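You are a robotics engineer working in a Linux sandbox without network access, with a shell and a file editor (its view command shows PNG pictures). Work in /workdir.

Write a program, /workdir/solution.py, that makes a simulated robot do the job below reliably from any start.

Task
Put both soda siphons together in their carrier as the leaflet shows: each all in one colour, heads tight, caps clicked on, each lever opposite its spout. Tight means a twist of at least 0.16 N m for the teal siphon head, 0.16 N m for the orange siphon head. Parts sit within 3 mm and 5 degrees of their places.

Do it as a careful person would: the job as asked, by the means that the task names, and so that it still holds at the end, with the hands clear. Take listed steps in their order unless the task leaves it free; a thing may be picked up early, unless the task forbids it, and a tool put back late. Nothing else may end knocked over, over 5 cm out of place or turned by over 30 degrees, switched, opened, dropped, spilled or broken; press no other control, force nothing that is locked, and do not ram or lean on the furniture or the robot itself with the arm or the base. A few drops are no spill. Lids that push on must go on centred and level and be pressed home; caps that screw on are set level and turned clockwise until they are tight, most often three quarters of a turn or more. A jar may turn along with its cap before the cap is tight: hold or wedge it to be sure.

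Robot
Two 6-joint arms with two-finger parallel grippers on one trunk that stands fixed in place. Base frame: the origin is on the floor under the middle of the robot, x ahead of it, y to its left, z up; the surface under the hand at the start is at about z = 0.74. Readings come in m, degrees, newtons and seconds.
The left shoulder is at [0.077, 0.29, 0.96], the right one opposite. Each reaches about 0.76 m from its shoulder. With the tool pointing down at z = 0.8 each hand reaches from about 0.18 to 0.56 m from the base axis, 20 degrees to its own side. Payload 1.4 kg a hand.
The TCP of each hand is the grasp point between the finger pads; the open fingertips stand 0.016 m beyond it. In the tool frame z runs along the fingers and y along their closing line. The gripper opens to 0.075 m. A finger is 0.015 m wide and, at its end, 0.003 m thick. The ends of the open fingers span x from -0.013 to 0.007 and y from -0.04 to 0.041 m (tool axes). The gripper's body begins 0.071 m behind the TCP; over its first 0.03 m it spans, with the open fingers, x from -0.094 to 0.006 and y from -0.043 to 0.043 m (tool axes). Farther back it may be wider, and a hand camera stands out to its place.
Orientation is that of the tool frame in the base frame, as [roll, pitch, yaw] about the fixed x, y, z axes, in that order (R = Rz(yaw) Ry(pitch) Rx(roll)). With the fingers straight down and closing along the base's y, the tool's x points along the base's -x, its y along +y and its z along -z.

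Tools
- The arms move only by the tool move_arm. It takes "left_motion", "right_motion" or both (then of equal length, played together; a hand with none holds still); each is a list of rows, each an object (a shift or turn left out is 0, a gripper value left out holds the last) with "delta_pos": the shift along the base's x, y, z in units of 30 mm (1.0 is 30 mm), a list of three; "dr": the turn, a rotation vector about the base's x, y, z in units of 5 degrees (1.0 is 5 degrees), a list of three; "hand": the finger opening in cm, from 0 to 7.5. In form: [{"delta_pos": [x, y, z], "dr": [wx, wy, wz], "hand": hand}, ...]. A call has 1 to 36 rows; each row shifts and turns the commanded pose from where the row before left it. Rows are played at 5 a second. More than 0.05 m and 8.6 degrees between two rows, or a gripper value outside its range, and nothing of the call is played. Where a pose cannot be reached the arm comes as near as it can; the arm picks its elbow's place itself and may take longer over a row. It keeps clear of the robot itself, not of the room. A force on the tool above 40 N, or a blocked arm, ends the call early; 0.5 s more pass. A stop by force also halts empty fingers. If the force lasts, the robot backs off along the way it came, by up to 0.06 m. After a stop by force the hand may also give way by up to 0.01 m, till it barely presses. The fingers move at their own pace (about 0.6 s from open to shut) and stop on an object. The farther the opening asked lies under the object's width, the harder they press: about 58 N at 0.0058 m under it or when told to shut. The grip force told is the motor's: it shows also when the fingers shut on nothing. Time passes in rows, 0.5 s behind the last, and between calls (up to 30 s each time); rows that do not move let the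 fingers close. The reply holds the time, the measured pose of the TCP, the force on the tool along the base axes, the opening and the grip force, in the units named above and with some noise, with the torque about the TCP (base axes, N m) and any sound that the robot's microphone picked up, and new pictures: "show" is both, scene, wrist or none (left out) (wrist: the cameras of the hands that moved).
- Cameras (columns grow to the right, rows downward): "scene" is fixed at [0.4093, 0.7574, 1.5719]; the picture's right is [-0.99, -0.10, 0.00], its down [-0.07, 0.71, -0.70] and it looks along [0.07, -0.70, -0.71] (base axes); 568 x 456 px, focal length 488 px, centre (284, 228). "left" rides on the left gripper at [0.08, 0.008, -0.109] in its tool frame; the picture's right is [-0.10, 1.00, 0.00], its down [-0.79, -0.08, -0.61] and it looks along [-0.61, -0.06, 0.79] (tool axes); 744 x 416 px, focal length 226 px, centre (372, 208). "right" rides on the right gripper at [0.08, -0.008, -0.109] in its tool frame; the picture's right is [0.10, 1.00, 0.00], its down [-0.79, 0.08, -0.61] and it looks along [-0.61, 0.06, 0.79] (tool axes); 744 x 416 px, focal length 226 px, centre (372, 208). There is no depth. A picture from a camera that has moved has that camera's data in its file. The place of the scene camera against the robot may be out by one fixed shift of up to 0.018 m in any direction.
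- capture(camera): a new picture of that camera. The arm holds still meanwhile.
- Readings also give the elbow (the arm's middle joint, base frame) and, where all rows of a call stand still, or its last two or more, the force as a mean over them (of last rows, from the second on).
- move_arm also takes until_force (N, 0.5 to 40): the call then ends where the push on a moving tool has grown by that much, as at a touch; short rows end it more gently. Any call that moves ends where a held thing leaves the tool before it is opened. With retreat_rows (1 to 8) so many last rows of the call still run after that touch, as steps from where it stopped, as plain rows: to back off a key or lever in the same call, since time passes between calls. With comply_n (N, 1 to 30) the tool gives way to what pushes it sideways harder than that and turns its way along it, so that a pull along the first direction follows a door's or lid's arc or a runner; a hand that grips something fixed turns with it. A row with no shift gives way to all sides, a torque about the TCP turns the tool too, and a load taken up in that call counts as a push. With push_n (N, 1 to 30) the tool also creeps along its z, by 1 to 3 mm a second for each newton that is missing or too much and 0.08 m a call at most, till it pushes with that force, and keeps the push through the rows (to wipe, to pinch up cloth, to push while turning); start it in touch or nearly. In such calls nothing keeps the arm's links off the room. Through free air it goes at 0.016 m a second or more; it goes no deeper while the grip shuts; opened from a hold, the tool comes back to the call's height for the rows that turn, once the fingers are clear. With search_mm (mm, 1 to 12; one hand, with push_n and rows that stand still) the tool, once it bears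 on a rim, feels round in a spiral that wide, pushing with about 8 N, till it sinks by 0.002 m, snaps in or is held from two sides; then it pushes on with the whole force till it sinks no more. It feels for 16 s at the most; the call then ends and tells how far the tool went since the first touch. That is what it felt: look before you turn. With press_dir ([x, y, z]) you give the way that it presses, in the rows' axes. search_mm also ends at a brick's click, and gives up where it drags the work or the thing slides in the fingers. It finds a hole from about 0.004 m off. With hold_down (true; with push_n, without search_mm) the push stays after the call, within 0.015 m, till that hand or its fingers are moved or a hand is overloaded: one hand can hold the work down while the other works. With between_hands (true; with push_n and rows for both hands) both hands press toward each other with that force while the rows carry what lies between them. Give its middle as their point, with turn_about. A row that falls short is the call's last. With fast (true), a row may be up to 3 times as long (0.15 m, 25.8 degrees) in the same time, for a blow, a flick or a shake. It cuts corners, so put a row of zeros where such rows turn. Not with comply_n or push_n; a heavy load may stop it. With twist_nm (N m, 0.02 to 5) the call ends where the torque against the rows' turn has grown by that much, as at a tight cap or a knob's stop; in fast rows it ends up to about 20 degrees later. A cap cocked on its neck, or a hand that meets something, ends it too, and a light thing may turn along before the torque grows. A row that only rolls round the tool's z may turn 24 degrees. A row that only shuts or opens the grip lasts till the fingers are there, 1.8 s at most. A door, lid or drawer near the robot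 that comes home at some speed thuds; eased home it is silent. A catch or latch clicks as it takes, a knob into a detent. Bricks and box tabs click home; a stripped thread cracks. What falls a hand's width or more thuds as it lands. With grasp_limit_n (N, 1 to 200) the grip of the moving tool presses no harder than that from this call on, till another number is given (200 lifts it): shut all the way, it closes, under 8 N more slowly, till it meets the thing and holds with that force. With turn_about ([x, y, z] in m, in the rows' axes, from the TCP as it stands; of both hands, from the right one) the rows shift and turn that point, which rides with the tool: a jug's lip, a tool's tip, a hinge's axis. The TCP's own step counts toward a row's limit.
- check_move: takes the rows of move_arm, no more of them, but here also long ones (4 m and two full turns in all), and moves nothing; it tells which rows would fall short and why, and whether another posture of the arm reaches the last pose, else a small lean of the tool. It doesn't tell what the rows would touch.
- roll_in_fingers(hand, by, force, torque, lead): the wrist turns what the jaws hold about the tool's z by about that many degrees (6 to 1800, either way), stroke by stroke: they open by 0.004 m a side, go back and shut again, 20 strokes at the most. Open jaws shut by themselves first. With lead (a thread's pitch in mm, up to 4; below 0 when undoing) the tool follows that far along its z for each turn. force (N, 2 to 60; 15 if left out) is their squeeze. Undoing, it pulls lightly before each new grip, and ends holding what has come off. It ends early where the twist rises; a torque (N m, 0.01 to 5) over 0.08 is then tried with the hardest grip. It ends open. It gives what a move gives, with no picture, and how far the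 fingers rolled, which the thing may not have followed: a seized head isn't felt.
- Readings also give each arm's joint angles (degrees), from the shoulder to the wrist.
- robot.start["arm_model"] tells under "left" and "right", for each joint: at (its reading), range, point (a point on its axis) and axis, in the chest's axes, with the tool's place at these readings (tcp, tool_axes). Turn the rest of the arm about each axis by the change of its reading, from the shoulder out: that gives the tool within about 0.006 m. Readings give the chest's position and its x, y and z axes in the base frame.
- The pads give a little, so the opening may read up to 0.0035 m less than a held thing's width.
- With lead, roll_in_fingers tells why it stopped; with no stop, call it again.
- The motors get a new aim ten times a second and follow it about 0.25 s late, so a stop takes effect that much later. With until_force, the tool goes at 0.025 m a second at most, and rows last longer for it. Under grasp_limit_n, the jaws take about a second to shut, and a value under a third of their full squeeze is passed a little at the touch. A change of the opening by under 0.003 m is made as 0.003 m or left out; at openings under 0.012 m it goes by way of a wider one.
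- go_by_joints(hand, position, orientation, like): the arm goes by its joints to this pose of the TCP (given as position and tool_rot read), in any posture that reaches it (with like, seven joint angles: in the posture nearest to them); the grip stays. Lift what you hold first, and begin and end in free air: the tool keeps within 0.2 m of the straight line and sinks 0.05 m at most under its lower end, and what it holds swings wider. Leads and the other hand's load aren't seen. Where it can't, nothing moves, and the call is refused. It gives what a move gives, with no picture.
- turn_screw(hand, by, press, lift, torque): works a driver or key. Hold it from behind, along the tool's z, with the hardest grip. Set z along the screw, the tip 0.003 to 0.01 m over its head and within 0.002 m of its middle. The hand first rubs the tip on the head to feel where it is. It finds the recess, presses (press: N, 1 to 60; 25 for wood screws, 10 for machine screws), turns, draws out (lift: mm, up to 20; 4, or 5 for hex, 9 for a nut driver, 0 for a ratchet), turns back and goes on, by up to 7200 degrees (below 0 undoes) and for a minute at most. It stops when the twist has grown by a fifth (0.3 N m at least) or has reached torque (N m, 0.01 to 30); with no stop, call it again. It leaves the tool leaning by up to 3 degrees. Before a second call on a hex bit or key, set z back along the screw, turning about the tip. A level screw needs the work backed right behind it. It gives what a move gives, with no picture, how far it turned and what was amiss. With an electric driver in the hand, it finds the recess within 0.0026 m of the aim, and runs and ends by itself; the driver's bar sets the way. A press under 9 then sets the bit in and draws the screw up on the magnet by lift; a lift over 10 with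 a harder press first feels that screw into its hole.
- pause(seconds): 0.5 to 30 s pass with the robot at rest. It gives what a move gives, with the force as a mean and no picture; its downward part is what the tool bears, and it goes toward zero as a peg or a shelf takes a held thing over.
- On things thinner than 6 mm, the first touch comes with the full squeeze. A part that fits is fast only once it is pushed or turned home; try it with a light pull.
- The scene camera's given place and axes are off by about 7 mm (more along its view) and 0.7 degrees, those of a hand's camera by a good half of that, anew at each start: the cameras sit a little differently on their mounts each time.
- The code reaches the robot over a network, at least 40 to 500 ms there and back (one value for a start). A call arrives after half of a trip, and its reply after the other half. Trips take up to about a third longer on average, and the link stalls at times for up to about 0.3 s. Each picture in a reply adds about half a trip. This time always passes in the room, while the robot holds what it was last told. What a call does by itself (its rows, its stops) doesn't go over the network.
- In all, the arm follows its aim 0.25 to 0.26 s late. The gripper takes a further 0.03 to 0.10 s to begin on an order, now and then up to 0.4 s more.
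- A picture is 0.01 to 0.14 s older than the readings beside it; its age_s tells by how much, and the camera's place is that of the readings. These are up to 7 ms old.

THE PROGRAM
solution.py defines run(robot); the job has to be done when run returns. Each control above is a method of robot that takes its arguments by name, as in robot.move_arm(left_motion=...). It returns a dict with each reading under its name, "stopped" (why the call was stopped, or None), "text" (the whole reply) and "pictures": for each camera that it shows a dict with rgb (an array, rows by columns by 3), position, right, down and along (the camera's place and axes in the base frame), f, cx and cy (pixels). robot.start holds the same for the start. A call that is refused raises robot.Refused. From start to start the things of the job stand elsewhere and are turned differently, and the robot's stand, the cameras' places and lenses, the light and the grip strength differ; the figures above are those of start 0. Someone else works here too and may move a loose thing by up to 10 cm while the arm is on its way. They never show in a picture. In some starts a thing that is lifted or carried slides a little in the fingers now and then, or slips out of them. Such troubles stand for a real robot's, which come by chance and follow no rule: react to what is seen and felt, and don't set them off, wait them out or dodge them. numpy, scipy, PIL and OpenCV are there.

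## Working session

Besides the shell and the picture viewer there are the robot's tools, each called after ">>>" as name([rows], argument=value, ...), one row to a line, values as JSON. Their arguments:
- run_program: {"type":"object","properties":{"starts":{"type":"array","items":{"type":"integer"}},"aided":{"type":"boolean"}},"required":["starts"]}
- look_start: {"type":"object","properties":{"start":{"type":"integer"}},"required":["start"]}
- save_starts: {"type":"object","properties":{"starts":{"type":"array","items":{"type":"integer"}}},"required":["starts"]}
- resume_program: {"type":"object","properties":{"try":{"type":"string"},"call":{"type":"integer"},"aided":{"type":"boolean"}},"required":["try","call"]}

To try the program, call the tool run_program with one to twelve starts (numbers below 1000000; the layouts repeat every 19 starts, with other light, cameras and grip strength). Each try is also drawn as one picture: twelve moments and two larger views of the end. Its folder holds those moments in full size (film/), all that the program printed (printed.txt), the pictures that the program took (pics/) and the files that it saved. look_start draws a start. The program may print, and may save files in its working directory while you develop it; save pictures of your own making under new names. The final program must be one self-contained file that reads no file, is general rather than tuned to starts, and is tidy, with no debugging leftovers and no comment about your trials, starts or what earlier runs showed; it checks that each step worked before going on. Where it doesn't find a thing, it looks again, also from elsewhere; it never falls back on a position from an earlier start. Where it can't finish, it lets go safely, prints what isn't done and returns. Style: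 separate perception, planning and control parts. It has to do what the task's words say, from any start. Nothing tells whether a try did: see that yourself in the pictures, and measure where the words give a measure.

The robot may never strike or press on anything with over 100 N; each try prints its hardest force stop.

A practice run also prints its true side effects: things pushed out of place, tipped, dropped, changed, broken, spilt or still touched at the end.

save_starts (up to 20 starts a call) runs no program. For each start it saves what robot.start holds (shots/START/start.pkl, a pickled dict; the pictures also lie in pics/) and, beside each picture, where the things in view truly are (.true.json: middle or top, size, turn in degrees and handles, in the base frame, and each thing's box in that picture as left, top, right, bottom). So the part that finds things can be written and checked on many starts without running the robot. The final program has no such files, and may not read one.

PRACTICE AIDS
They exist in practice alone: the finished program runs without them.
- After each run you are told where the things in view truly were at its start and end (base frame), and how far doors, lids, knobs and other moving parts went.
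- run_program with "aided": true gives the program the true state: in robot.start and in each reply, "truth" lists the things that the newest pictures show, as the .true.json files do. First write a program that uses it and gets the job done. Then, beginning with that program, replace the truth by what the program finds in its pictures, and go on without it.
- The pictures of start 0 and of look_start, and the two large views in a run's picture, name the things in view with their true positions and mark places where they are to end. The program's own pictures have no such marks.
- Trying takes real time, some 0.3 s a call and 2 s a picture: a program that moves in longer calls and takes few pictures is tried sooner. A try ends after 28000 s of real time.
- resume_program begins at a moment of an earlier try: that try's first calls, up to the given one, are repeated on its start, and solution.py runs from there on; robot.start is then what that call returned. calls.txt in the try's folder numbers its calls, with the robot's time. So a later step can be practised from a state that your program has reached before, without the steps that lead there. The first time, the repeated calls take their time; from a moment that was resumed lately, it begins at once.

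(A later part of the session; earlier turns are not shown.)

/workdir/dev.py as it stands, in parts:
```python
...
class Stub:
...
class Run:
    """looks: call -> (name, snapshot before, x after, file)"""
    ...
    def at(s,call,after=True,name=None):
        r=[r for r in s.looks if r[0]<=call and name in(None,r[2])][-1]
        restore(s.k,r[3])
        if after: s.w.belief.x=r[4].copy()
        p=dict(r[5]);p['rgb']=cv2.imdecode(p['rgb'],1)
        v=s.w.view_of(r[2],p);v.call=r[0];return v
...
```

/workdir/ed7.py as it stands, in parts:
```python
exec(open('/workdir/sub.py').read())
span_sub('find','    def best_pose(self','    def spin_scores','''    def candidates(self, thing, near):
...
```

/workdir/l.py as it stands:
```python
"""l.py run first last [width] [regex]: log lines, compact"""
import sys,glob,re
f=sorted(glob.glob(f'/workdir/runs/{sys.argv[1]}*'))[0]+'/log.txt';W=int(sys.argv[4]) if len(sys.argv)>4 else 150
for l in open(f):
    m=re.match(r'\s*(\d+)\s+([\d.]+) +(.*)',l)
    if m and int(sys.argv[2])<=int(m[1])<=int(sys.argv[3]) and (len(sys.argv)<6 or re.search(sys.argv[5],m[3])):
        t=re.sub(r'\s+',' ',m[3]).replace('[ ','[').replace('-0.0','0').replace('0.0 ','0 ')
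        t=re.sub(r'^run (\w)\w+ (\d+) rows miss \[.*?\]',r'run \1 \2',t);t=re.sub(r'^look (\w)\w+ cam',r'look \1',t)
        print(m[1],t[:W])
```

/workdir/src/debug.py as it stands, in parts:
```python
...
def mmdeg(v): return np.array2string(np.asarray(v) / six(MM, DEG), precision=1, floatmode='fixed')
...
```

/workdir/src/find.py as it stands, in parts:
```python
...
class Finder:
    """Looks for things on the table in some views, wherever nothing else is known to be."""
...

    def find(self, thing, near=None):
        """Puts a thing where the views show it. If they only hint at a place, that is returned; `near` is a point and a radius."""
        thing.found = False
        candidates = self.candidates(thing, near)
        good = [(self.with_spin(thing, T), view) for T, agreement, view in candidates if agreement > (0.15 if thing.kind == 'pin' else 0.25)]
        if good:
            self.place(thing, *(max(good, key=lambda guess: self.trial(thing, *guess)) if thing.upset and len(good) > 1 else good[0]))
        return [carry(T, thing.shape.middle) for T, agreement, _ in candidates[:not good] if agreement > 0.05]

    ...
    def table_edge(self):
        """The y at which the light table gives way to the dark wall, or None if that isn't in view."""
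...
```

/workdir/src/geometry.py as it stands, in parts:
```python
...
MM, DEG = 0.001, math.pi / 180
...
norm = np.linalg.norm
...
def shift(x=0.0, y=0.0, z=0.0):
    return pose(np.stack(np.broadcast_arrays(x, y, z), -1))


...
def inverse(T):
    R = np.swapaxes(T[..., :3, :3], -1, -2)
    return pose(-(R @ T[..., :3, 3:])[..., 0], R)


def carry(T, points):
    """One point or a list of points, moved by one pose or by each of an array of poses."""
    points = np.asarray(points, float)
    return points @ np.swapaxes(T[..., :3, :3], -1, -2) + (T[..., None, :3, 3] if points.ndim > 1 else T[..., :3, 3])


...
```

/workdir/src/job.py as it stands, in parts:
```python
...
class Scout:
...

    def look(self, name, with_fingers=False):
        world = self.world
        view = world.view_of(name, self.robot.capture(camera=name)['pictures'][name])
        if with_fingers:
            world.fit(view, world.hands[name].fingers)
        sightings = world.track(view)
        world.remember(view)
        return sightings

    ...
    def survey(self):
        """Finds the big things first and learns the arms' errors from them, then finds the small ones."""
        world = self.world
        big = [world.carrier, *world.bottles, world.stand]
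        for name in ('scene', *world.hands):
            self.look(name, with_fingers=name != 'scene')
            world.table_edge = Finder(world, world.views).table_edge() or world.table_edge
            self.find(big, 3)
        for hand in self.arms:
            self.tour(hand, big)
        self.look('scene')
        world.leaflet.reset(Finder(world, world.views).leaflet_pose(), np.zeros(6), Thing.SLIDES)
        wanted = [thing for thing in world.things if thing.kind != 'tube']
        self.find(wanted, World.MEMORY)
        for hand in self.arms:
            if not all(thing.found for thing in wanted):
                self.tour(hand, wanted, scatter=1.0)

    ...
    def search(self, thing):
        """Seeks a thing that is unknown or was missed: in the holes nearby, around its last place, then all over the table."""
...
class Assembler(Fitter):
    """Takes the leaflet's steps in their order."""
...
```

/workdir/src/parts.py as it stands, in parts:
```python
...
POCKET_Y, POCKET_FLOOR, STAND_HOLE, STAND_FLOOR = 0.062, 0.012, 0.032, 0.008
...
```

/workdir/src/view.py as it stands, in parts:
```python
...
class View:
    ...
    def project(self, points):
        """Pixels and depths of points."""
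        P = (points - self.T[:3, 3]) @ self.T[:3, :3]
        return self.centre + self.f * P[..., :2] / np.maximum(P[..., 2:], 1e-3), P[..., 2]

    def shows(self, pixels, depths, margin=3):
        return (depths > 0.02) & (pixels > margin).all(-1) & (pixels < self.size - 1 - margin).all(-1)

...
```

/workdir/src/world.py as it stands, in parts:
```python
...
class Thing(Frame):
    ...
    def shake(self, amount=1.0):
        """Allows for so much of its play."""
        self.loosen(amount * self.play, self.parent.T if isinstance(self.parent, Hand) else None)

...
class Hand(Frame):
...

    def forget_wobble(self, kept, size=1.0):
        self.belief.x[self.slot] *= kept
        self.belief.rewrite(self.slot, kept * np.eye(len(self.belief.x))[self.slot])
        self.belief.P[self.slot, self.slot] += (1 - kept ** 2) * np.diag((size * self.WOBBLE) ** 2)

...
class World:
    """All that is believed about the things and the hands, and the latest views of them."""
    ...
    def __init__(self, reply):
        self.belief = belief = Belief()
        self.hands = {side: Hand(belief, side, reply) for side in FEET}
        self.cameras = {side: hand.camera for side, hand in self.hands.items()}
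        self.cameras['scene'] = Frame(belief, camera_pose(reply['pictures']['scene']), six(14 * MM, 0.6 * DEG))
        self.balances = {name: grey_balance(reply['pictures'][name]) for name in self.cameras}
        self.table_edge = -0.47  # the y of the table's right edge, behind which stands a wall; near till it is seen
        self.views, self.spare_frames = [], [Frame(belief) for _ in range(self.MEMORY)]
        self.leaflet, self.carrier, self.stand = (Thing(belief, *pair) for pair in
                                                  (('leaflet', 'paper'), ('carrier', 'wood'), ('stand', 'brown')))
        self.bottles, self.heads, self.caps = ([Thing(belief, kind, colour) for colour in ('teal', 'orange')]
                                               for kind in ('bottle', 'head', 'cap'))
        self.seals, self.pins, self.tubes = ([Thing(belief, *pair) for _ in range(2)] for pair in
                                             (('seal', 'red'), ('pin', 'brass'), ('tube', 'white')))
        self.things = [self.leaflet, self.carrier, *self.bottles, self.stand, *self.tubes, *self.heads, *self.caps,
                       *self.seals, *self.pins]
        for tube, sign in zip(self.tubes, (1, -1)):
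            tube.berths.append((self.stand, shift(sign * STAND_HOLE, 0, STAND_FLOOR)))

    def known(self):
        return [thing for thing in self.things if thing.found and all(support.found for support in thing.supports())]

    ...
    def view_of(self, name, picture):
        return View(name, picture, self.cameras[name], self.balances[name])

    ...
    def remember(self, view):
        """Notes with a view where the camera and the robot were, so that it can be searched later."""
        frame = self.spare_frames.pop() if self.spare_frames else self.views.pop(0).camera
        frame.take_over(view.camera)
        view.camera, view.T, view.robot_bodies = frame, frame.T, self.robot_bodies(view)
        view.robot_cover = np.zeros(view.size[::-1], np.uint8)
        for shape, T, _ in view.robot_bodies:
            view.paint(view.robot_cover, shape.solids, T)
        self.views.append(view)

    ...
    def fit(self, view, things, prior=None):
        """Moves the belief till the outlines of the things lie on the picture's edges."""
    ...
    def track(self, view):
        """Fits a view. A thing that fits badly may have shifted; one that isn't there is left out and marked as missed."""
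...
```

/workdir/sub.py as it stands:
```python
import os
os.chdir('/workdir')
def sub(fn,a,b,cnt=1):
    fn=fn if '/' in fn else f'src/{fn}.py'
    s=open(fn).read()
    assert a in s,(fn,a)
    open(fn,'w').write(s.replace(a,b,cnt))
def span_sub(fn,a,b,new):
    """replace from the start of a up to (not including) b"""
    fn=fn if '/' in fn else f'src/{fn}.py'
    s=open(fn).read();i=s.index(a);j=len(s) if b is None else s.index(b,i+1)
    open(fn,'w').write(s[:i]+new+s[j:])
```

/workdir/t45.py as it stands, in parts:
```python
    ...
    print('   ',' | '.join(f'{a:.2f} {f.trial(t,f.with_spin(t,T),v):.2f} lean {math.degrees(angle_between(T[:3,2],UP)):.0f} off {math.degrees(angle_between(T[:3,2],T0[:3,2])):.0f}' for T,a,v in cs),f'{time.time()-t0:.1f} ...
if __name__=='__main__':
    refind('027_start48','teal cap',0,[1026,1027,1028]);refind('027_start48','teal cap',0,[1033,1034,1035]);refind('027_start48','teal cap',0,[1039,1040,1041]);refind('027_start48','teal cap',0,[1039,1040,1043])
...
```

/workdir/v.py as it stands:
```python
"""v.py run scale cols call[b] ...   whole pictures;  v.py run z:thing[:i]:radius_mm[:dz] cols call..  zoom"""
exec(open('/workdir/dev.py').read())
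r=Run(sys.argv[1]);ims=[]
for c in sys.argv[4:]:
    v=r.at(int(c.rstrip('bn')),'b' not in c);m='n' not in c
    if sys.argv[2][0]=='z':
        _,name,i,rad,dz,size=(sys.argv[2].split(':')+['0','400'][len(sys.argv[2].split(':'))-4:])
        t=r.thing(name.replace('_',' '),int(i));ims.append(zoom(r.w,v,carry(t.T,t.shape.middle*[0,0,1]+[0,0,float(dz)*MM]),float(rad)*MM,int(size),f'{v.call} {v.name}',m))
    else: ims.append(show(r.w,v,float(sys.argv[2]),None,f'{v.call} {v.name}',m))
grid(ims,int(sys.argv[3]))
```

View /workdir/v/a.png

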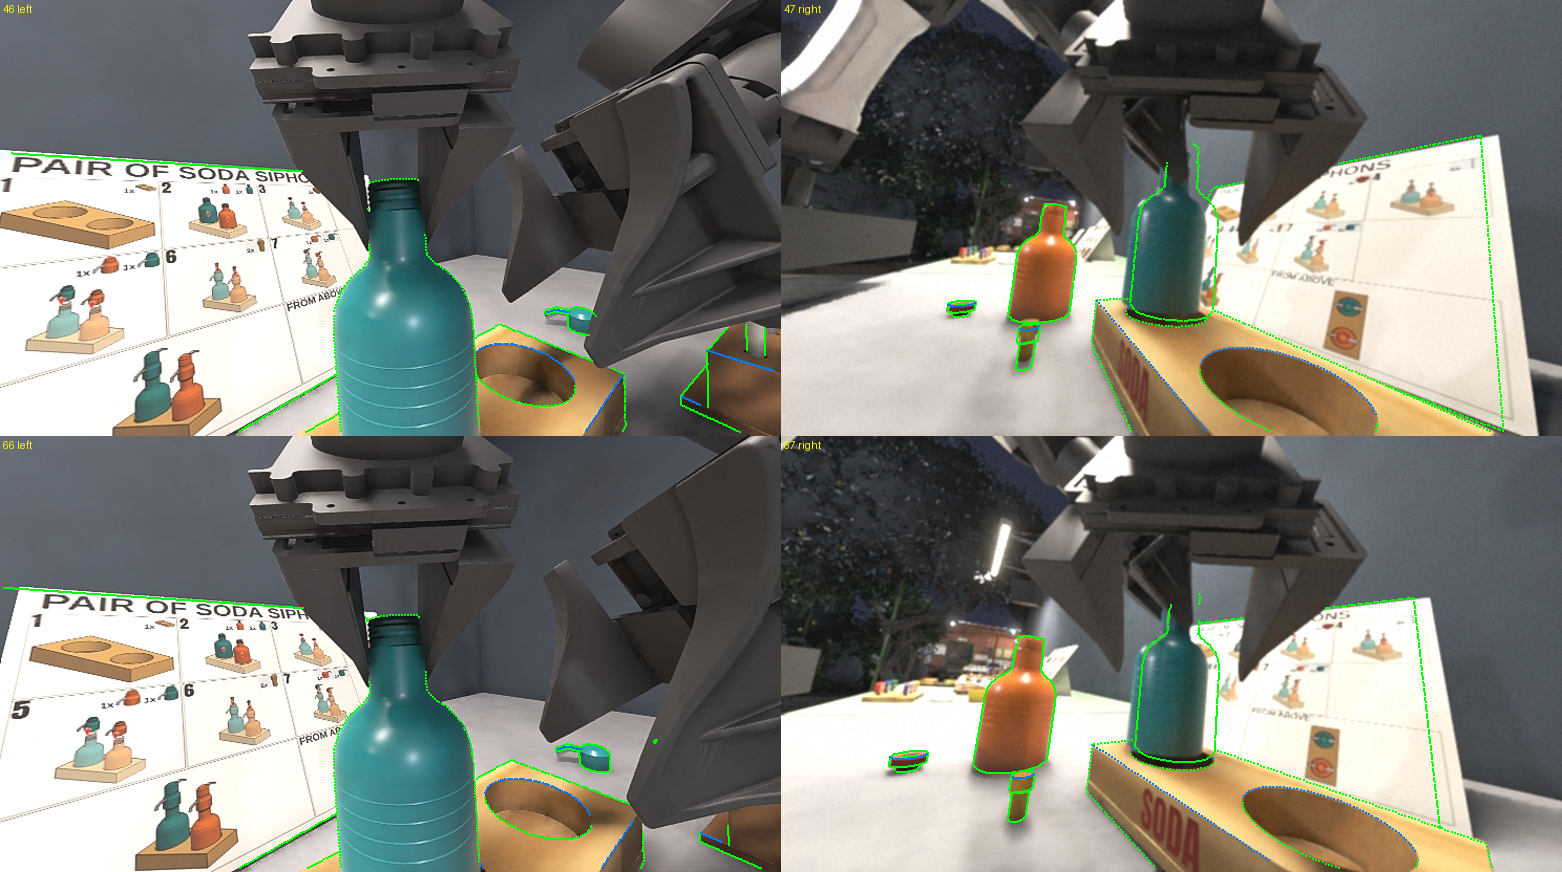

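```bash
cd /workdir; python3 l.py 027_start36 0 32 200 '^(?!run|trim|fingers)' | cut -c1-200; cat > t47.py <<'EOF'
exec(open('/workdir/dev.py').read())
r=Run(sys.argv[1])
for c in sys.argv[2:]:
    r.at(int(c));w=r.w;print(c)
    for s,h in w.hands.items(): print('  ',s,'foot',mmdeg(w.belief.x[h.foot.slot]),'off',np.round(w.belief.x[h.errors][:6]/DEG,1),'give',np.round(w.belief.x[h.errors][7:11]/DEG,2),'cam',mmdeg(w.belief.x[h.camera.slot]))
    print('   scene',mmdeg(w.belief.x[w.cameras['scene'].slot]))
EOF
python3 t47.py 027_start36 26 47 191 400; python3 t47.py 027_start35 26 700
```

```text
0 BEGIN 21:38:41 /workdir/runs/027_start36 layout 11
0 STEP survey
0 survey 
1 look s 0.0mm 0.00deg 
1 find wood carrier 0.37 [0.55 0.01 0.74]
1 find teal bottle 0.55 [0.5 0.24 0.74]
1 find orange bottle 0.52 [0.38 0.19 0.74]
1 find brown stand 0.43 [0.36 -0.28 0.74]
2 look l 23.4mm 2.37deg bstand:257/94^20.5 wtube:182/94^21.1 wtube:193/96^19.1 MISSED:wood carrier MISSED:orange bottle
2 find wood carrier 0.34 [0.56 01 0.74]
2 find orange bottle 0.31 [0.38 0.17 0.74]
3 look r 9.9mm 4.49deg tbottle:230/99^47.1 obottle:336/99^38.7 bstand:273/99^30.3 wtube:124/96^27.9 wtube:153/95^27.2 MISSED:wood carrier
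3 find wood carrier 0.51 [0.51 06 0.74]
5 look l 22.4mm 0.60deg wcarrier:141/96^29.8 tbottle:237/99^33.1 obottle:200/99^32.5
7 look l 12.7mm 0.95deg wcarrier:421/97^13.5 tbottle:255/99^12.2 obottle:258/99^12.5 bstand:222/98^18.6 wtube:150/98^18.3 wtube:140/99^18.3
9 look l 3.7mm 1.82deg wcarrier:701/96^8.1 tbottle:263/99^7.9 bstand:211/98^13.5 wtube:45/99^11.9
11 look l 7.9mm 1.08deg wcarrier:170/92^11.3 tbottle:295/99^11.9
13 look l 5.3mm 1.03deg tbottle:397/99^6.3
13 park left
16 look r 4.0mm 0.51deg wcarrier:346/98^21.7 bstand:222/86^9.8
18 look r 8.9mm 0.49deg wcarrier:431/96^9.0 tbottle:174/98^30.3 bstand:356/99^20.5 MISSED:orange bottle
18 find orange bottle 0.50 [0.42 0.19 0.74]
20 look r 4.1mm 0.65deg wcarrier:599/98^5.4 tbottle:248/99^7.1 obottle:409/98^5.8
22 look r 2.7mm 0.49deg wcarrier:350/99^5.2
24 look r 3.8mm 0.35deg wcarrier:84/96^4.7 bstand:294/99^4.3 wtube:132/99^4.5 wtube:112/99^4.0
24 park right
26 look s 5.4mm 0.34deg wcarrier:89/99^4.4 obottle:78/87^3.6 bstand:126/99^4.8 wtube:64/99^4.6 wtube:63/98^4.8
26 find teal head 0.60 [0.36 -0.19 0.76]
26 find orange head 0.65 [0.3 -0.47 0.76]
26 find teal cap 0.59 [0.56 -0.32 0.74]
26 find orange cap 0.49 [0.48 -0.44 0.74]
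26 find red seal 0.56 [0.4 -0.1 0.74]
26 find red seal 0.27 [0.32 0.19 0.74]
26 find brass pin 05 [0.4 0.04 0.74]
26 find brass pin 05 [0.4 0.04 0.74]
28 look l 2.8mm 0.07deg wcarrier:376/97^13.4 tbottle:243/99^16.4 obottle:210/99^16.7 bstand:38/97^3.3 rseal:34/95^3.1 MISSED:red seal
28 find red seal 0.51 [0.33 0.18 0.74]
28 find brass pin 0.21 [0.41 0.03 0.74]
28 find brass pin 0.03 [0.29 -0.18 0.74]
30 look l 3.7mm 0.48deg wcarrier:679/98^5.1 tbottle:247/99^3.4 tcap:112/99^12.2
30 find brass pin 0.03 [0.29 -0.18 0.74]
32 look l 0.0mm 0.00deg 
32 find brass pin 0.21 [0.29 -0.18 0.74]
32 FOUND edge -0.690 vs -0.710 pleaflet[0.742 0.065] wcarrier[0.522 07 ] tbottle[0.538 0.218] obottle[0.414 0.166] bstand[0.41 -0.302] wtube[0.413 -0.27 ] wtube[0.407 -0.334] thead[0.377 -0.175] ohead
32 STEP clear_the_way
32 STEP fit teal bottle
32 take teal bottle left lean 52 at [0.54 0.22 0.74] q [-10. 18. 124. -14. -3. -2.]
26
   left foot [ 13.8   2.5 -11.1   1.0  -2.5   1.4] off [ 1.4  0.8 -1.1  1.1 -2.7 -1. ] give [0.05 0.05 0.51 0.46] cam [ 2.1  1.1  5.3  0.5  0.3 -0.0]
   right foot [13.1 16.2  4.0 -0.1 -1.0  0.8] off [ 0.8  0.4 -0.9 -2.9  1.7  0.2] give [0.05 0.11 0.27 0.27] cam [ 3.7 -1.0 -1.5  0.6  0.2  0.2]
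   scene [-5.8  4.1 -7.9  0.8 -0.9 -1.0]
47
   left foot [13.7 -0.4 -1.6  0.3 -2.5  1.0] off [ 1.   1.8  1.  -0.9 -2.  -0.6] give [ 0.01 -0.1   0.57  0.35] cam [ 2.3  1.3  5.4  0.6  0.2 -0.0]
   right foot [13.0  7.2  0.2 -0.2 -0.9  0.6] off [ 0.6  0.5 -1.5 -1.9  1.8  0.1] give [0.05 0.02 0.52 0.18] cam [ 3.5 -1.2 -1.7  0.5  0.3  0.2]
   scene [-9.2 -2.6 -2.6  0.8 -0.5 -0.8]
191
   left foot [15.3 -0.9  2.8  0.2 -2.1  1.2] off [ 1.2  1.3  2.1 -2.1 -2.  -0.8] give [-0.02 -0.06  0.6   0.32] cam [ 1.9  1.3  5.2  0.5  0.4 -0.0]
   right foot [13.8  5.1  4.9 -0.3 -1.1  0.4] off [ 0.4  1.1 -0.2 -3.   2.   0.3] give [ 0.04 -0.07  0.58  0.45] cam [ 3.7 -1.3 -2.4  0.4  0.3  0.2]
   scene [-12.4  -4.9  -0.8   0.8  -0.4  -0.7]
400
   left foot [14.1  2.2  4.5  0.3 -1.8  1.1] off [ 1.1  1.6  1.9 -2.1 -2.3 -0.8] give [-0.04 -0.07  0.65  0.4 ] cam [ 1.3  1.1  4.5  0.3  0.6 -0.1]
   right foot [14.1  3.9  4.0 -0.3 -1.1  0.4] off [ 0.4  0.7 -0.1 -2.9  2.   0.3] give [0.02 0.04 0.52 0.61] cam [ 4.0 -1.7 -2.7  0.2  0.1  0.2]
   scene [-12.7  -6.1  -2.9   0.8  -0.3  -0.6]
26
   left foot [ 0.9 -1.2 -0.1  0.0 -0.9  0.1] off [ 0.1  0.1 -0.3  1.4  1.  -0.8] give [0.05 0.13 0.39 0.31] cam [-0.7 -3.2  0.9  0.1  0.3  0.0]
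   right foot [-1.9  2.4  2.1 -0.2 -1.1  0.3] off [ 0.3  0.6 -0.7  0.5 -1.8 -1.8] give [0.05 0.13 0.25 0.3 ] cam [ 0.0  0.6 -0.6  0.3  0.1 -0.1]
   scene [-0.3 -6.1  1.3  0.2 -0.1 -0.3]
700
   left foot [ 1.5 -3.8 -1.3  0.0 -0.8  0.2] off [ 0.2  0.2  0.1  1.6  0.9 -0.9] give [0.05 0.01 0.47 0.89] cam [-0.7 -3.5  0.2 -0.1  0.3  0.0]
   right foot [ 0.6 -0.7 -0.3 -0.0 -1.1  0.4] off [ 0.4  0.6 -0.3  0.7 -2.  -2. ] give [0.04 0.02 0.45 0.83] cam [ 0.1  0.6 -1.7  0.1  0.0 -0.2]
   scene [ 1.2 -8.2  3.0  0.1 -0.2 -0.3]
```

```bash
cd /workdir; python3 - <<'EOF'
exec(open('/workdir/dev.py').read())
r=Run('027_start36')
seen={}
for c in sorted(r.calls)[:30]:
    for t in r.calls[c][4].get('truth') or []: seen.setdefault((t['name'],tuple(np.round(t['centre'],2))),t)
for t in seen.values(): print(t['name'],t['centre'],t['yaw'],end=' | ')
EOF
python3 v.py 027_start36 0.7 3 2b 2 3b 3 5b 5 7b 7 9
```

```text
teal siphon bottle [0.523, 0.207, 0.817] -140.0 | rubber neck seal [0.308, 0.176, 0.747] 151.0 | dip tube [0.385, -0.288, 0.819] -97.0 | brass valve pin [0.385, 0.025, 0.756] -74.0 | orange siphon bottle [0.397, 0.159, 0.817] 0.0 | rubber neck seal [0.377, -0.122, 0.747] 118.0 | dip tube [0.378, -0.351, 0.819] -97.0 | brass valve pin [0.259, -0.183, 0.756] -52.0 | teal siphon head [0.354, -0.191, 0.756] 101.0 | teal lever cap [0.537, -0.351, 0.754] -60.0 | orange siphon head [0.254, -0.459, 0.756] 158.0 | orange lever cap [0.456, -0.48, 0.754] -127.0 | tube stand [0.381, -0.32, 0.769] -97.0 | siphon carrier [0.5, -0.08, 0.762] -90.0 | soda siphon leaflet [0.741, 0.022, 0.873] -82.0 | 
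```

View /workdir/v/a.png

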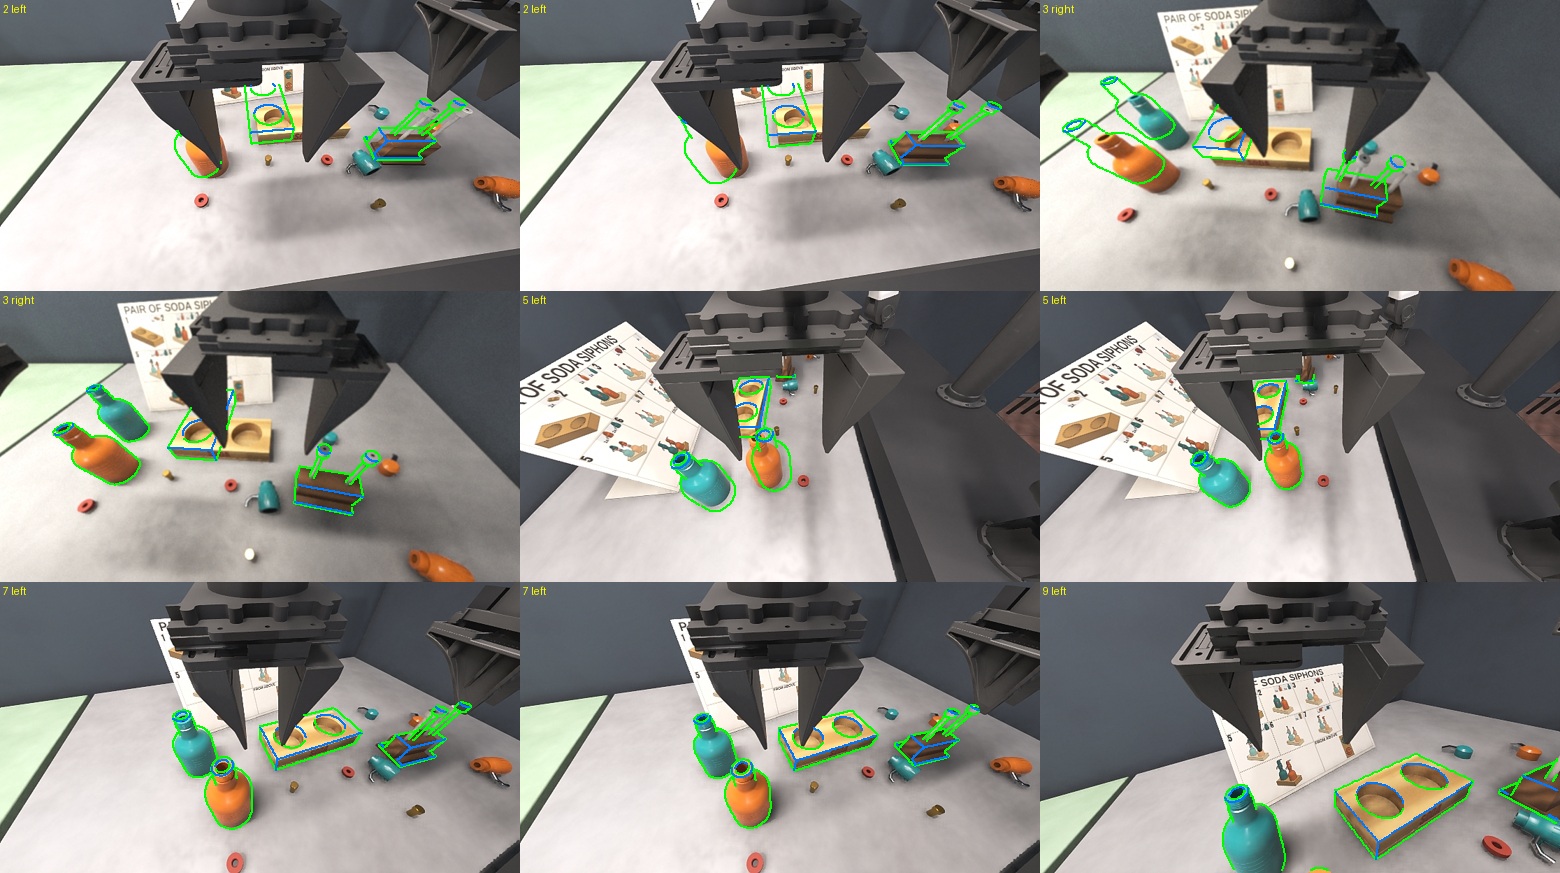

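```bash
cd /workdir; cat > ed8.py <<'EOF'
exec(open('/workdir/sub.py').read())
sub('world','''            tube.berths.append((self.stand, shift(sign * STAND_HOLE, 0, STAND_FLOOR)))
''','''            tube.berths.append((self.stand, shift(sign * STAND_HOLE, 0, STAND_FLOOR)))
        self.first_doubt = belief.P.copy()
''')
sub('world','''        view.robot_cover = np.zeros(view.size[::-1], np.uint8)
''','''        view.hands = {hand: (hand.reading, hand.causes, hand.gap) for hand in self.hands.values()}
        view.robot_cover = np.zeros(view.size[::-1], np.uint8)
''')
open('src/world.py','a').write('''
    def take_in(self, view, with_fingers=False):
        if with_fingers and view.name in self.hands:
            self.fit(view, self.hands[view.name].fingers)
        sightings = self.track(view)
        self.remember(view)
        return sightings

    def go_over(self):
        """Fits the latest views anew, starting from the present estimate, so that no early mistake lingers in it."""
        views, self.views, self.belief.P = self.views, [], self.first_doubt.copy()
        self.spare_frames += [view.camera for view in views]
        for thing in self.known():
            thing.shake(8)
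        for view in views:
            for hand, state in view.hands.items():
                hand.reading, hand.causes, hand.gap = state
                hand.forget_wobble(0)
            view.camera, view.robot_cover = self.cameras[view.name], None
            self.take_in(view, with_fingers=True)
''')
sub('world','''    def forget_wobble(self, kept, size=1.0):''','''    def forget_wobble(self, kept):''')
sub('world','np.diag((size * self.WOBBLE) ** 2)','np.diag(self.WOBBLE ** 2)')
span_sub('job','    def look(self, name','    def find(self','''    def look(self, name, with_fingers=False):
        picture = self.robot.capture(camera=name)['pictures'][name]
        return self.world.take_in(self.world.view_of(name, picture), with_fingers)

''')
sub('job',"self.look(name, with_fingers=name != 'scene')","self.look(name, with_fingers=True)")
sub('job',"""        self.look('scene')
        world.leaflet.reset""","""        self.look('scene')
        self.find(big, World.MEMORY)
        world.go_over()
        world.leaflet.reset""")
EOF
python3 ed8.py; cat > t48.py <<'EOF'
"""t48.py runs...: the survey again from the logged pictures; error of the carrier in later looks' cameras"""
exec(open('/workdir/dev.py').read())
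def replay(run):
    r=Run(run);k=Assembler(Stub(r.R[0][2]));w=k.world;big=[w.carrier,*w.bottles,w.stand]
    end=next(i for i,x in enumerate(r.looks) if i>3 and x[2]=='scene');fin=[]
    def errors():
        out=[]
        for lk in r.looks[end+1:end+40]:
            if lk[2]=='scene': continue
            v=r.at(lk[0],True,lk[2]);v.T=v.camera.T;u,z=v.project(r.w.carrier.middle)
            if not v.shows(u,z) or z>0.35 or lk[0]>r.looks[end][0]+75: continue
            h,g=w.hands[lk[2]],r.w.hands[lk[2]];keep=h.reading,h.causes,w.belief.x.copy();h.reading,h.causes=g.reading,g.causes;w.belief.x[h.slot]=0
            out.append(norm(carry(inverse(h.camera.T),w.carrier.middle)-carry(inverse(v.T),r.w.carrier.middle))/MM);h.reading,h.causes,w.belief.x=keep
        return f'{np.mean(out):.1f}/{np.max(out):.1f}'
    for i,lk in enumerate(r.looks[:end+1]):
        for s,h in w.hands.items():
            d=lk[3]['hands'][s];moved=abs(h.reading-d['reading']).max()>0.01;h.__dict__.update(d)
            if moved: h.forget_wobble(0)
        p=dict(lk[5]);p['rgb']=cv2.imdecode(p['rgb'],1)
        w.take_in(w.view_of(lk[2],p),True);w.table_edge=Finder(w,w.views).table_edge() or w.table_edge
        k.find(big,3 if i<end else 14)
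    a=errors();t0=time.time();w.go_over();t1=time.time()-t0;b=errors();w.go_over();c=errors()
    print(run,a,b,c,f'{t1:.0f}s',[t.name for t in big if t.missed or not t.found],mmdeg(w.belief.x[w.hands['left'].foot.slot]),flush=True)
    return k
if __name__=='__main__':
    for run in sys.argv[1:]: replay(run)
EOF
(python3 t48.py 027_start36 027_start22 027_start27 027_start32 027_start35 027_start37 > a.txt 2>&1 &  python3 t48.py 027_start40 027_start42 027_start43 027_start48 027_start50 026_start20 > b.txt 2>&1; wait); cat a.txt b.txt
```

```text
027_start36 3.7/5.2 3.6/4.9 3.7/5.1 7s [] [-5.2  3.6  0.8 -0.1 -1.1  0.7]
027_start22 3.5/6.0 3.5/5.8 3.5/5.7 4s [] [-6.0  3.6  0.2  0.0 -1.2  0.2]
027_start27 2.1/5.2 2.3/5.1 2.4/5.2 10s [] [ 6.4 -1.4 -0.4 -0.3 -1.2  0.2]
027_start32 2.5/3.7 2.8/3.8 3.2/4.0 10s [] [ 0.5 -0.4 -0.2 -0.2 -0.9 -0.2]
027_start35 2.6/3.4 2.6/3.3 2.6/3.4 13s [] [-3.6  9.1 -1.3 -0.1 -0.8  0.3]
027_start37 2.7/4.9 2.9/5.8 3.3/6.6 5s [] [ 4.1  2.0  0.5  0.4 -1.3  0.6]
027_start40 4.9/6.3 5.2/6.0 5.4/5.9 6s [] [-11.8   1.3   2.8   0.0  -1.2   0.3]
027_start42 3.6/6.3 4.1/7.3 4.5/7.9 7s [] [ 0.3  3.4 -1.1 -0.0 -1.3  0.2]
027_start43 3.6/4.9 3.7/5.2 4.1/5.6 9s [] [ 7.7 -0.2 -0.7  0.1 -0.5  0.3]
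027_start48 4.1/4.3 4.5/4.8 4.9/5.5 9s [] [-6.5  2.4  2.1 -0.4 -1.6 -0.2]
027_start50 2.6/4.5 2.8/4.4 3.0/4.4 5s [] [-3.5 -0.4 -2.9 -0.1 -1.0  0.1]
026_start20 3.2/4.8 3.1/4.8 3.2/4.9 9s [] [-0.6  3.3  2.3  0.1 -1.0 -0.1]
```

```bash
cd /workdir; python3 - <<'EOF'
exec(open('/workdir/sub.py').read())
sub('world','''        self.first_doubt = belief.P.copy()
''','''        self.first_guess = belief.x.copy(), belief.P.copy()
''')
sub('world','''        views, self.views, self.belief.P = self.views, [], self.first_doubt.copy()
        self.spare_frames += [view.camera for view in views]
''','''        belief, views, (x, P) = self.belief, self.views, self.first_guess
        self.views, self.spare_frames = [], self.spare_frames + [view.camera for view in views]
        belief.P, pull = P.copy(), np.linalg.pinv(P) @ (x - belief.x)
''')
sub('world','''            self.take_in(view, with_fingers=True)
''','''            self.take_in(view, with_fingers=True)
        for hand in self.hands.values():
            pull[hand.slot] = 0
        belief.x += belief.P @ pull
''')
sub('./t48.py',"    a=errors();t0","""    if '36' in run:
        r.at(26,True,'scene');w.belief.x=r.w.belief.x.copy()
        for t,u in zip(w.things,r.w.things): t.local=u.local
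    a=errors();t0""")
EOF
(python3 t48.py 027_start36 027_start22 027_start27 027_start32 027_start35 027_start37 > a.txt 2>&1 &  python3 t48.py 027_start40 027_start42 027_start43 027_start48 027_start50 026_start20 > b.txt 2>&1; wait); cat a.txt b.txt
```

```text
027_start36 11.4/18.1 3.7/5.1 3.7/5.3 11s [] [-0.1  7.3  1.6 -0.1 -1.0  0.7]
027_start22 3.5/6.0 3.5/6.0 3.5/6.0 6s [] [-6.4  3.5 -0.8  0.0 -1.2  0.2]
027_start27 2.1/5.2 2.4/5.1 2.3/5.1 10s [] [ 7.2 -0.8  1.0 -0.3 -1.2  0.1]
027_start32 2.5/3.7 2.6/3.8 2.7/3.8 8s [] [ 1.0 -0.5  1.4 -0.1 -0.9 -0.2]
027_start35 2.6/3.4 2.6/3.3 2.6/3.2 8s [] [-2.1  6.5 -0.0 -0.1 -0.8  0.3]
027_start37 2.7/4.9 2.7/4.9 2.7/4.9 9s [] [ 4.2  1.5  1.7  0.3 -1.2  0.6]
027_start40 4.9/6.3 5.1/6.5 5.1/6.4 7s [] [-8.3  3.0  1.0 -0.0 -1.1 -0.0]
027_start42 3.6/6.3 3.7/6.4 3.7/6.4 5s [] [ 1.0  2.5  0.4 -0.0 -1.3  0.2]
027_start43 3.6/4.9 3.8/5.2 3.7/5.1 12s [] [ 8.1  1.0  0.8  0.1 -0.5  0.3]
027_start48 4.1/4.3 4.1/4.3 4.1/4.3 9s [] [-6.7  1.7  2.7 -0.3 -1.5 -0.1]
027_start50 2.6/4.5 2.7/4.4 2.7/4.4 7s [] [-3.5 -0.3 -0.7 -0.1 -1.0  0.0]
026_start20 3.2/4.8 3.3/4.9 3.3/4.9 10s [] [-0.5  2.2  1.4  0.1 -1.0 -0.0]
```

```bash
cd /workdir; python3 - <<'EOF'
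exec(open('/workdir/sub.py').read())
sub('world','''        for hand in self.hands.values():
            pull[hand.slot] = 0
''','')
EOF
python3 l.py 027_start36 382 430 200 | cut -c1-200
```

```text
382 look l 0.5mm 0.05deg obottle:187/99 bstand:270/99 wtube:106/99 wtube:45/99^1.2 ohead:122/99 tcap:28/88 ocap:58/99 rseal:28/99 rseal:38/99
382 shows True
382 confirmed True [0.1 0.1 -0.3 -0.2 0.1 0.0] [([0.499, -0.143, 0.856], 0, -75.0, 0.785)]
382 STEP fit teal head
382 take teal head right lean 90 at [0.35 -0.2 0.76] q [13. 35. 113. 34. 9. -1.]
383 run r 27 [-3.0 0.2 -1.1 -0.4 0.6 0.1]
384 look r 0.5mm 0.14deg wcarrier:194/98^4.5 tbottle:27/99^3.7 bstand:557/85 thead:299/87 tcap:134/99 ocap:33/99 bpin:90/99 MISSED:brass pin
384 trim 0 calls [0.6 -1.0 1.0 0.3 -0.2 -0.7] -> [0.6 -1.0 1.0 0.3 -0.2 -0.7] True
385 run r 5 [-0.4 -0.8 -1.3 -0.2 -0.2 0.1]
386 look r 0.5mm 0.05deg wcarrier:197/96 tbottle:92/99 bstand:528/85 thead:359/97 tcap:133/99 bpin:108/98 bpin:180/76^3.3
389 trim 3 calls [0.3 0.7 -3.1 0.3 0.2 -0.2] -> [0 0.3 0.5 0.3 0.1 0.2] True
390 fingers (0, 40) 41.0
391 run r 5 [-1.5 0 -1.3 0 0.2 0]
392 look r 0.5mm 0.07deg wcarrier:184/97 tbottle:97/98 bstand:560/95 thead:283/97 tcap:135/99 ocap:50/99 bpin:93/99 MISSED:brass pin
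392 park left
393 run l 21 [-0.1 0 2.2 0.2 -0.4 -0.3]
394 run r 30 [-0.2 0.9 -1.5 -0.2 0 0.0]
395 look r 1.5mm 0.18deg tbottle:283/99^1.4 obottle:62/99^5.7 wtube:63/99^1.4 wtube:87/97^5.5 thead:282/87 rseal:78/99^5.6 rseal:83/99^1.3 MISSED:brass pin
395 watch left
395 watching False from [-310.33 386.68 186.26]
395 line_up right q [33. 24. 129. -59. -4. -1.]
396 run r 3 [0.5 -0.7 -0.8 -0.3 0.2 -0.1]
397 look r 0.7mm 0.13deg tbottle:383/98 obottle:230/97^1.3 wtube:51/76^1.0 wtube:125/99^1.3 thead:235/65 rseal:122/99^1.2 rseal:72/99 MISSED:brass pin
398 look s 1.3mm 0.06deg wcarrier:56/99 tbottle:29/88 bstand:66/99 thead:54/98^1.1 ohead:74/98 MISSED:brass pin
398 OFFSET [0.1 -0.6 20.4 -0.1 0.2 0.0] +- [0.3 0.2 0.2 0.2 0.3 0.2]
398 trim 0 calls [-0.6 -0.1 0.6 0.2 0.1 0] -> [-0.6 -0.1 0.6 0.2 0.1 0] True
399 run r 3 [1.6 0.8 1.6 0 -0.4 0]
399 enter 
401 trim 2 calls [1.2 0 4.4 0 0.4 0] -> [0 -0.1 -0.4 -0.7 -0.4 0.1] True
402 look r 0.5mm 0.13deg tbottle:413/99 obottle:378/95 wtube:115/99 thead:230/65 rseal:138/99 rseal:69/99 MISSED:brass pin
403 look s 0.2mm 0.02deg wcarrier:53/99 bstand:62/99 thead:54/98 ohead:75/97 MISSED:brass pin
403 OFFSET [0 -0.3 11.9 0.4 0.7 0] +- [0.3 0.2 0.3 0.2 0.3 0.2]
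405 entered [-0.4 0 3.7 1.1 1.2 0]
405 push_home 
408 look r 0.1mm 0.05deg tbottle:445/97 obottle:356/97 wtube:105/99 thead:230/65 rseal:145/99 MISSED:brass pin
408 home [-0.8 1.0 1.1 1.8 1.6 0]
409 fingers (0.057,) 57.0
410 run r 5 [-5.0 -2.7 -23.9 -2.3 3.5 0.0]
410 confirm 
410 shows_in teal head in teal bottle
411 look r 1.5mm 0.13deg tbottle:363/95^1.4 obottle:307/98^1.7 wtube:123/99^1.7 thead:332/95^4.0 rseal:135/99^1.7 MISSED:brass pin
412 look s 0.4mm 0.02deg wcarrier:43/99 bstand:81/99 ohead:75/98 MISSED:brass pin
412 shows True
412 confirmed True [-1.0 -0.2 2.2 -0.2 -0.3 0] [([0.495, 006, 0.938], 2, -176.0, 0.908)]
412 STEP tighten teal head
412 park right
413 run r 29 [-0.3 -0.3 2.2 -0.2 -0.4 0.2]
413 sweep left 20 -90.0
414 run l 30 [1.6 -3.4 4.8 -1.5 -1.3 0.1]
415 look l 0.9mm 0.06deg wtube:92/99^1.2 MISSED:teal head MISSED:brass pin
415 SETBACK the teal head isn't where it was
415 STEP fit teal head
415 recover 
416 search teal head
416 shows_in teal head in teal bottle
416 watch right
417 run r 23 [-3.1 -1.6 -2.1 -0.5 0.5 -0.2]
417 watching True from [-24.69 -213.27 106.48]
418 look r 0.5mm 0.14deg MISSED:teal head MISSED:brass pin
418 watch right
419 run r 11 [0.5 0.5 -0.9 0 -0.1 0.0]
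419 watching True from [-30.82 -290.21 77.84]
420 look r 1.3mm 0.15deg wtube:39/99^2.2 MISSED:teal head MISSED:brass pin
420 shows False
421 look s 1.2mm 0.02deg wcarrier:206/98^1.4 bstand:63/99 ohead:75/98 ocap:38/99 bpin:36/98^1.1 bpin:36/99 MISSED:teal bottle MISSED:brass pin
422 look l 0.1mm 0.02deg wtube:94/98 MISSED:teal bottle MISSED:red seal MISSED:brass pin
423 look r 0.1mm 0.01deg wtube:39/99 MISSED:red seal MISSED:brass pin
423 find teal head 0.59 [0.59 0.19 0.76]
423 take teal head left lean 120 at [0.59 0.19 0.76] q [-16. 64. 56. 45. 20. 52.]
424 run l 21 [1.4 -1.9 2.1 -0.5 -0.5 0.1]
425 look l 1.2mm 0.08deg thead:383/96^7.9 MISSED:red seal MISSED:brass pin
425 trim 0 calls [1.3 -2.3 -2.3 0.6 0.2 -1.5] -> [1.3 -2.3 -2.3 0.6 0.2 -1.5] True
426 run l 5 [0.2 -0.5 -1.9 -0.3 0.1 0.3]
427 look l 0.0mm 0.00deg MISSED:teal head MISSED:red seal MISSED:brass pin
427 SETBACK the teal head isn't where it was
427 STEP fit teal head
427 recover 
429 run l 5 [1.0 -0.5 -0.7 -0.1 -0.3 0.0]
429 search teal head
430 look s 0.5mm 0.01deg wcarrier:117/99 obottle:57/99 bstand:134/99 thead:74/96^7.6 ohead:75/98 tcap:34/99 ocap:38/99 bpin:36/99 MISSED:red seal MISSED:brass pin
```

```bash
cd /workdir; python3 v.py 027_start36 z:teal_head:0:75:0:310 5 384 386 392 395 397 408 411 412 398 403
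```

```text
(no output)
```

View /workdir/v/a.png

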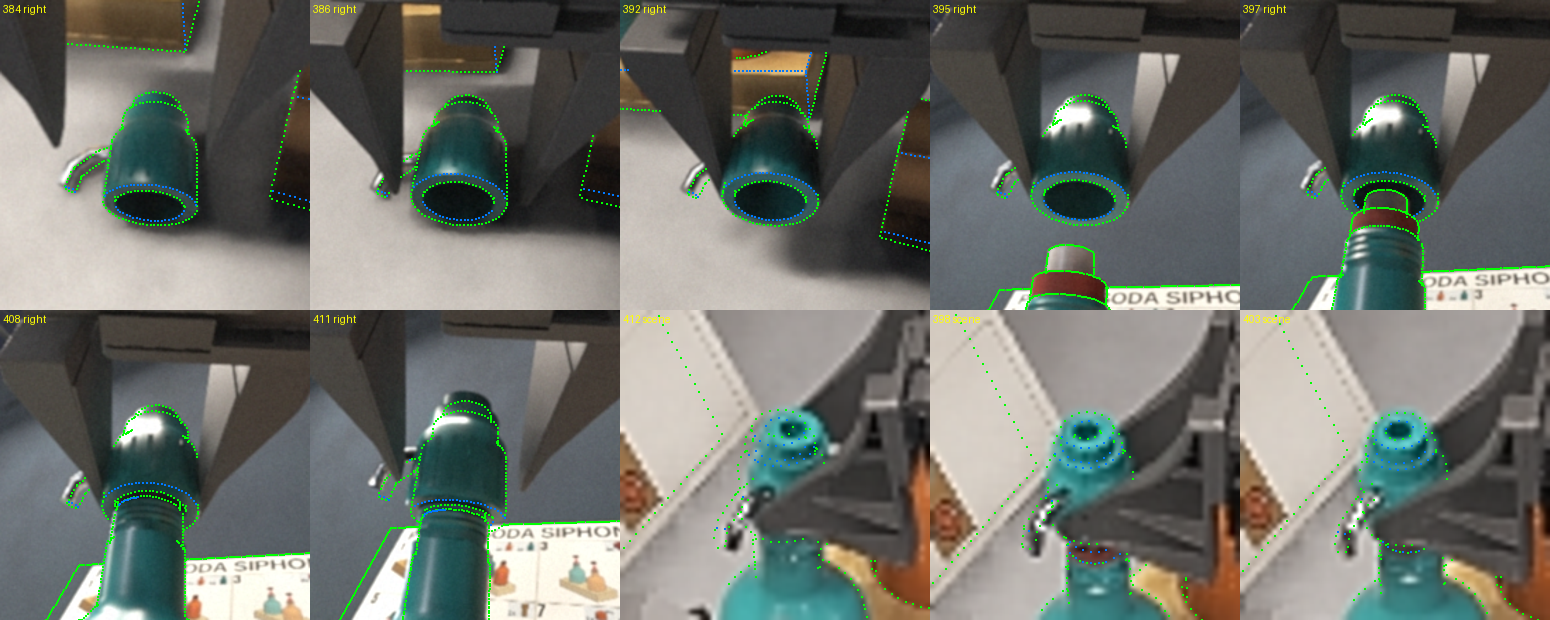

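```bash
cd /workdir; python3 - <<'EOF'
import glob,re
for f in sorted(glob.glob('runs/02[67]*/log.txt')):
    L=open(f).read().split('\n');out=[];take=''
    for i,l in enumerate(L):
        m=re.search(r'take (\w+) (head|cap) (\w)\w+ lean (\d+)',l)
        if m: take=m[2][0]+m[4]
        if re.search(r'shows_in \w+ (head|cap) in',l) and 'confirm' in L[i-1] and ' run ' in L[i-2]:
            z=re.findall(r'\[(.*?)\]',L[i-2])[1].split();out.append(f'{take}:{z[2]}')
    print(f[5:16],' '.join(out))
EOF
```

```text
026_start19 
026_start20 
026_start21 
026_start23 
026_start24 
026_start25 
026_start26 
026_start28 
026_start29 
026_start30 
026_start31 
026_start34 
027_start22 h52:0.5
027_start27 
027_start32 h60:-0.2 h45:-1.6 c52:1.8 c45:-0.2
027_start33 
027_start35 h52:-1.2 h90:0.3 c45:0.1
027_start36 h90:-23.9
027_start37 h60:3.5 h60:2.7
027_start40 h60:3.1 h75:-0.5 c52:-1.5 c30:0.1
027_start42 h83:2.3 h60:0.5 c38:1.1 c38:-0.8
027_start43 
027_start48 h52:0.1 h52:-7.9 h60:-3.9 c52:0.6
027_start50 
```

```bash
cd /workdir; python3 l.py 027_start37 0 9999 150 'STEP|SETBACK|TEXT|fetch|drag|put_aside|set_down|take brass|find brass|FOUND' | cut -c1-170 | awk 'NR<12 || /pin|SETB|TEXT/' | head -50
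```

```text
0 STEP survey
26 find brass pin 0.47 [0.71 -0.12 0.74]
26 find brass pin 0.35 [0.58 -0.34 0.74]
26 FOUND edge -0.762 vs -0.767 pleaflet[0.849 -0.109] wcarrier[0.603 -0.127] tbottle[0.451 0.201] obottle[0.631 0.092] bstand[0.443 -0.241] wtube[0.449 -
26 STEP clear_the_way
26 fetch brass pin
26 drag brass pin
44 find brass pin 0.61 [0.64 -0.23 0.75]
44 STEP fit teal bottle
81 STEP fit orange bottle
115 STEP fit red seal
556 STEP fit brass pin
556 fetch brass pin
556 drag brass pin
556 SETBACK no hand can get at the brass pin
556 STEP fit brass pin
557 fetch brass pin
557 drag brass pin
557 SETBACK no hand can get at the brass pin
557 STEP fit brass pin
558 fetch brass pin
558 drag brass pin
558 SETBACK no hand can get at the brass pin
558 STEP fit brass pin
559 fetch brass pin
559 drag brass pin
559 SETBACK no hand can get at the brass pin
559 STEP fit brass pin
560 fetch brass pin
560 drag brass pin
560 SETBACK no hand can get at the brass pin
560 STEP fit brass pin
561 fetch brass pin
561 drag brass pin
561 SETBACK no hand can get at the brass pin
561 STEP fit brass pin
562 fetch brass pin
562 drag brass pin
562 SETBACK no hand can get at the brass pin
562 STEP fit brass pin
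563 fetch brass pin
563 drag brass pin
563 SETBACK no hand can get at the brass pin
```

```bash
cd /workdir; python3 l.py 027_start37 26 44 170; python3 v.py 027_start37 0.75 3 28 33 42 43 44 26; python3 - <<'EOF'
exec(open('/workdir/dev.py').read())
r=Run('027_start37');last=None
for c in sorted(r.calls)[20:60]:
    for t in r.calls[c][4].get('truth') or []:
        if 'pin' in t['name'] and t['centre'][0]>0.62 and (t['centre'],t['tilt'])!=last: last=t['centre'],t['tilt'];print(c,t)
EOF
```

```text
26 look s 1.1mm 0.08deg wcarrier:472/99 tbottle:178/99 obottle:164/99 bstand:272/99 wtube:64/99 wtube:82/99
26 find teal head 0.70 [0.65 -0.53 0.76]
26 find orange head 0.68 [0.43 -0.42 0.76]
26 find teal cap 0.49 [0.43 -0.11 0.74]
26 find orange cap 0.59 [0.54 -0.65 0.74]
26 find red seal 0.72 [0.39 0.05 0.74]
26 find red seal 0.70 [0.49 -0.15 0.74]
26 find brass pin 0.47 [0.71 -0.12 0.74]
26 find brass pin 0.35 [0.58 -0.34 0.74]
26 FOUND edge -0.762 vs -0.767 pleaflet[0.849 -0.109] wcarrier[0.603 -0.127] tbottle[0.451 0.201] obottle[0.631 0.092] bstand[0.443 -0.241] wtube[0.449 -0.273] wtube[0.438 -
26 STEP clear_the_way
26 fetch brass pin
26 drag brass pin
27 run r 29 [-1.8 -1.2 -2.8 -0.1 0.3 0.1]
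28 look r 2.2mm 0.17deg wcarrier:735/99^2.6 tbottle:177/99^3.3 obottle:47/99^3.0 bpin:150/99^3.1
33 trim 5 calls [5.1 2.9 8.9 0.2 -0.9 0.0] -> [-5.3 -1.9 -12.9 -0.8 2.7 -0.4] False
34 run r 5 [0.8 -0.8 -0.6 -0.2 -0.3 0.1]
35 look r 1.0mm 0.10deg wcarrier:852/99^1.1 tbottle:64/96^1.3 bpin:158/99^1.0
38 trim 3 calls [-1.2 1.5 -4.6 0.1 0.5 -0.2] -> [0.1 0.1 -0.2 0 0.1 -0.6] True
41 run r 5 [-0.4 0.7 -2.1 0 0.2 0.0]
41 search brass pin
42 look s 0.2mm 0.02deg wcarrier:425/98 tbottle:181/99 obottle:167/99 bstand:272/99 wtube:66/99 wtube:82/99 ohead:102/99 tcap:51/99 rseal:58/99 rseal:50/99 bpin:34/99 MISSED
43 look l 2.7mm 0.22deg wcarrier:129/97^1.3 tbottle:225/99^1.6 obottle:230/98^1.7 MISSED:brass pin
44 look r 2.1mm 0.28deg wcarrier:910/99^2.2 tbottle:153/98^1.6 obottle:52/99^2.3 MISSED:brass pin
44 find brass pin 0.61 [0.64 -0.23 0.75]
44 STEP fit teal bottle
44 take teal bottle right lean 52 at [0.45 0.2 0.74] q [53. 53. 65. 11. -7. -7.]
21 {'name': 'brass valve pin', 'centre': [0.713, -0.127, 0.756], 'size': [0.016, 0.016, 0.032], 'yaw': -14.0, 'tilt': 0, 'foot_top_z': [0.74, 0.772]}
39 {'name': 'brass valve pin', 'centre': [0.713, -0.141, 0.747], 'size': [0.016, 0.016, 0.032], 'yaw': -2.0, 'tilt': 84, 'foot_top_z': [0.737, 0.758]}
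```

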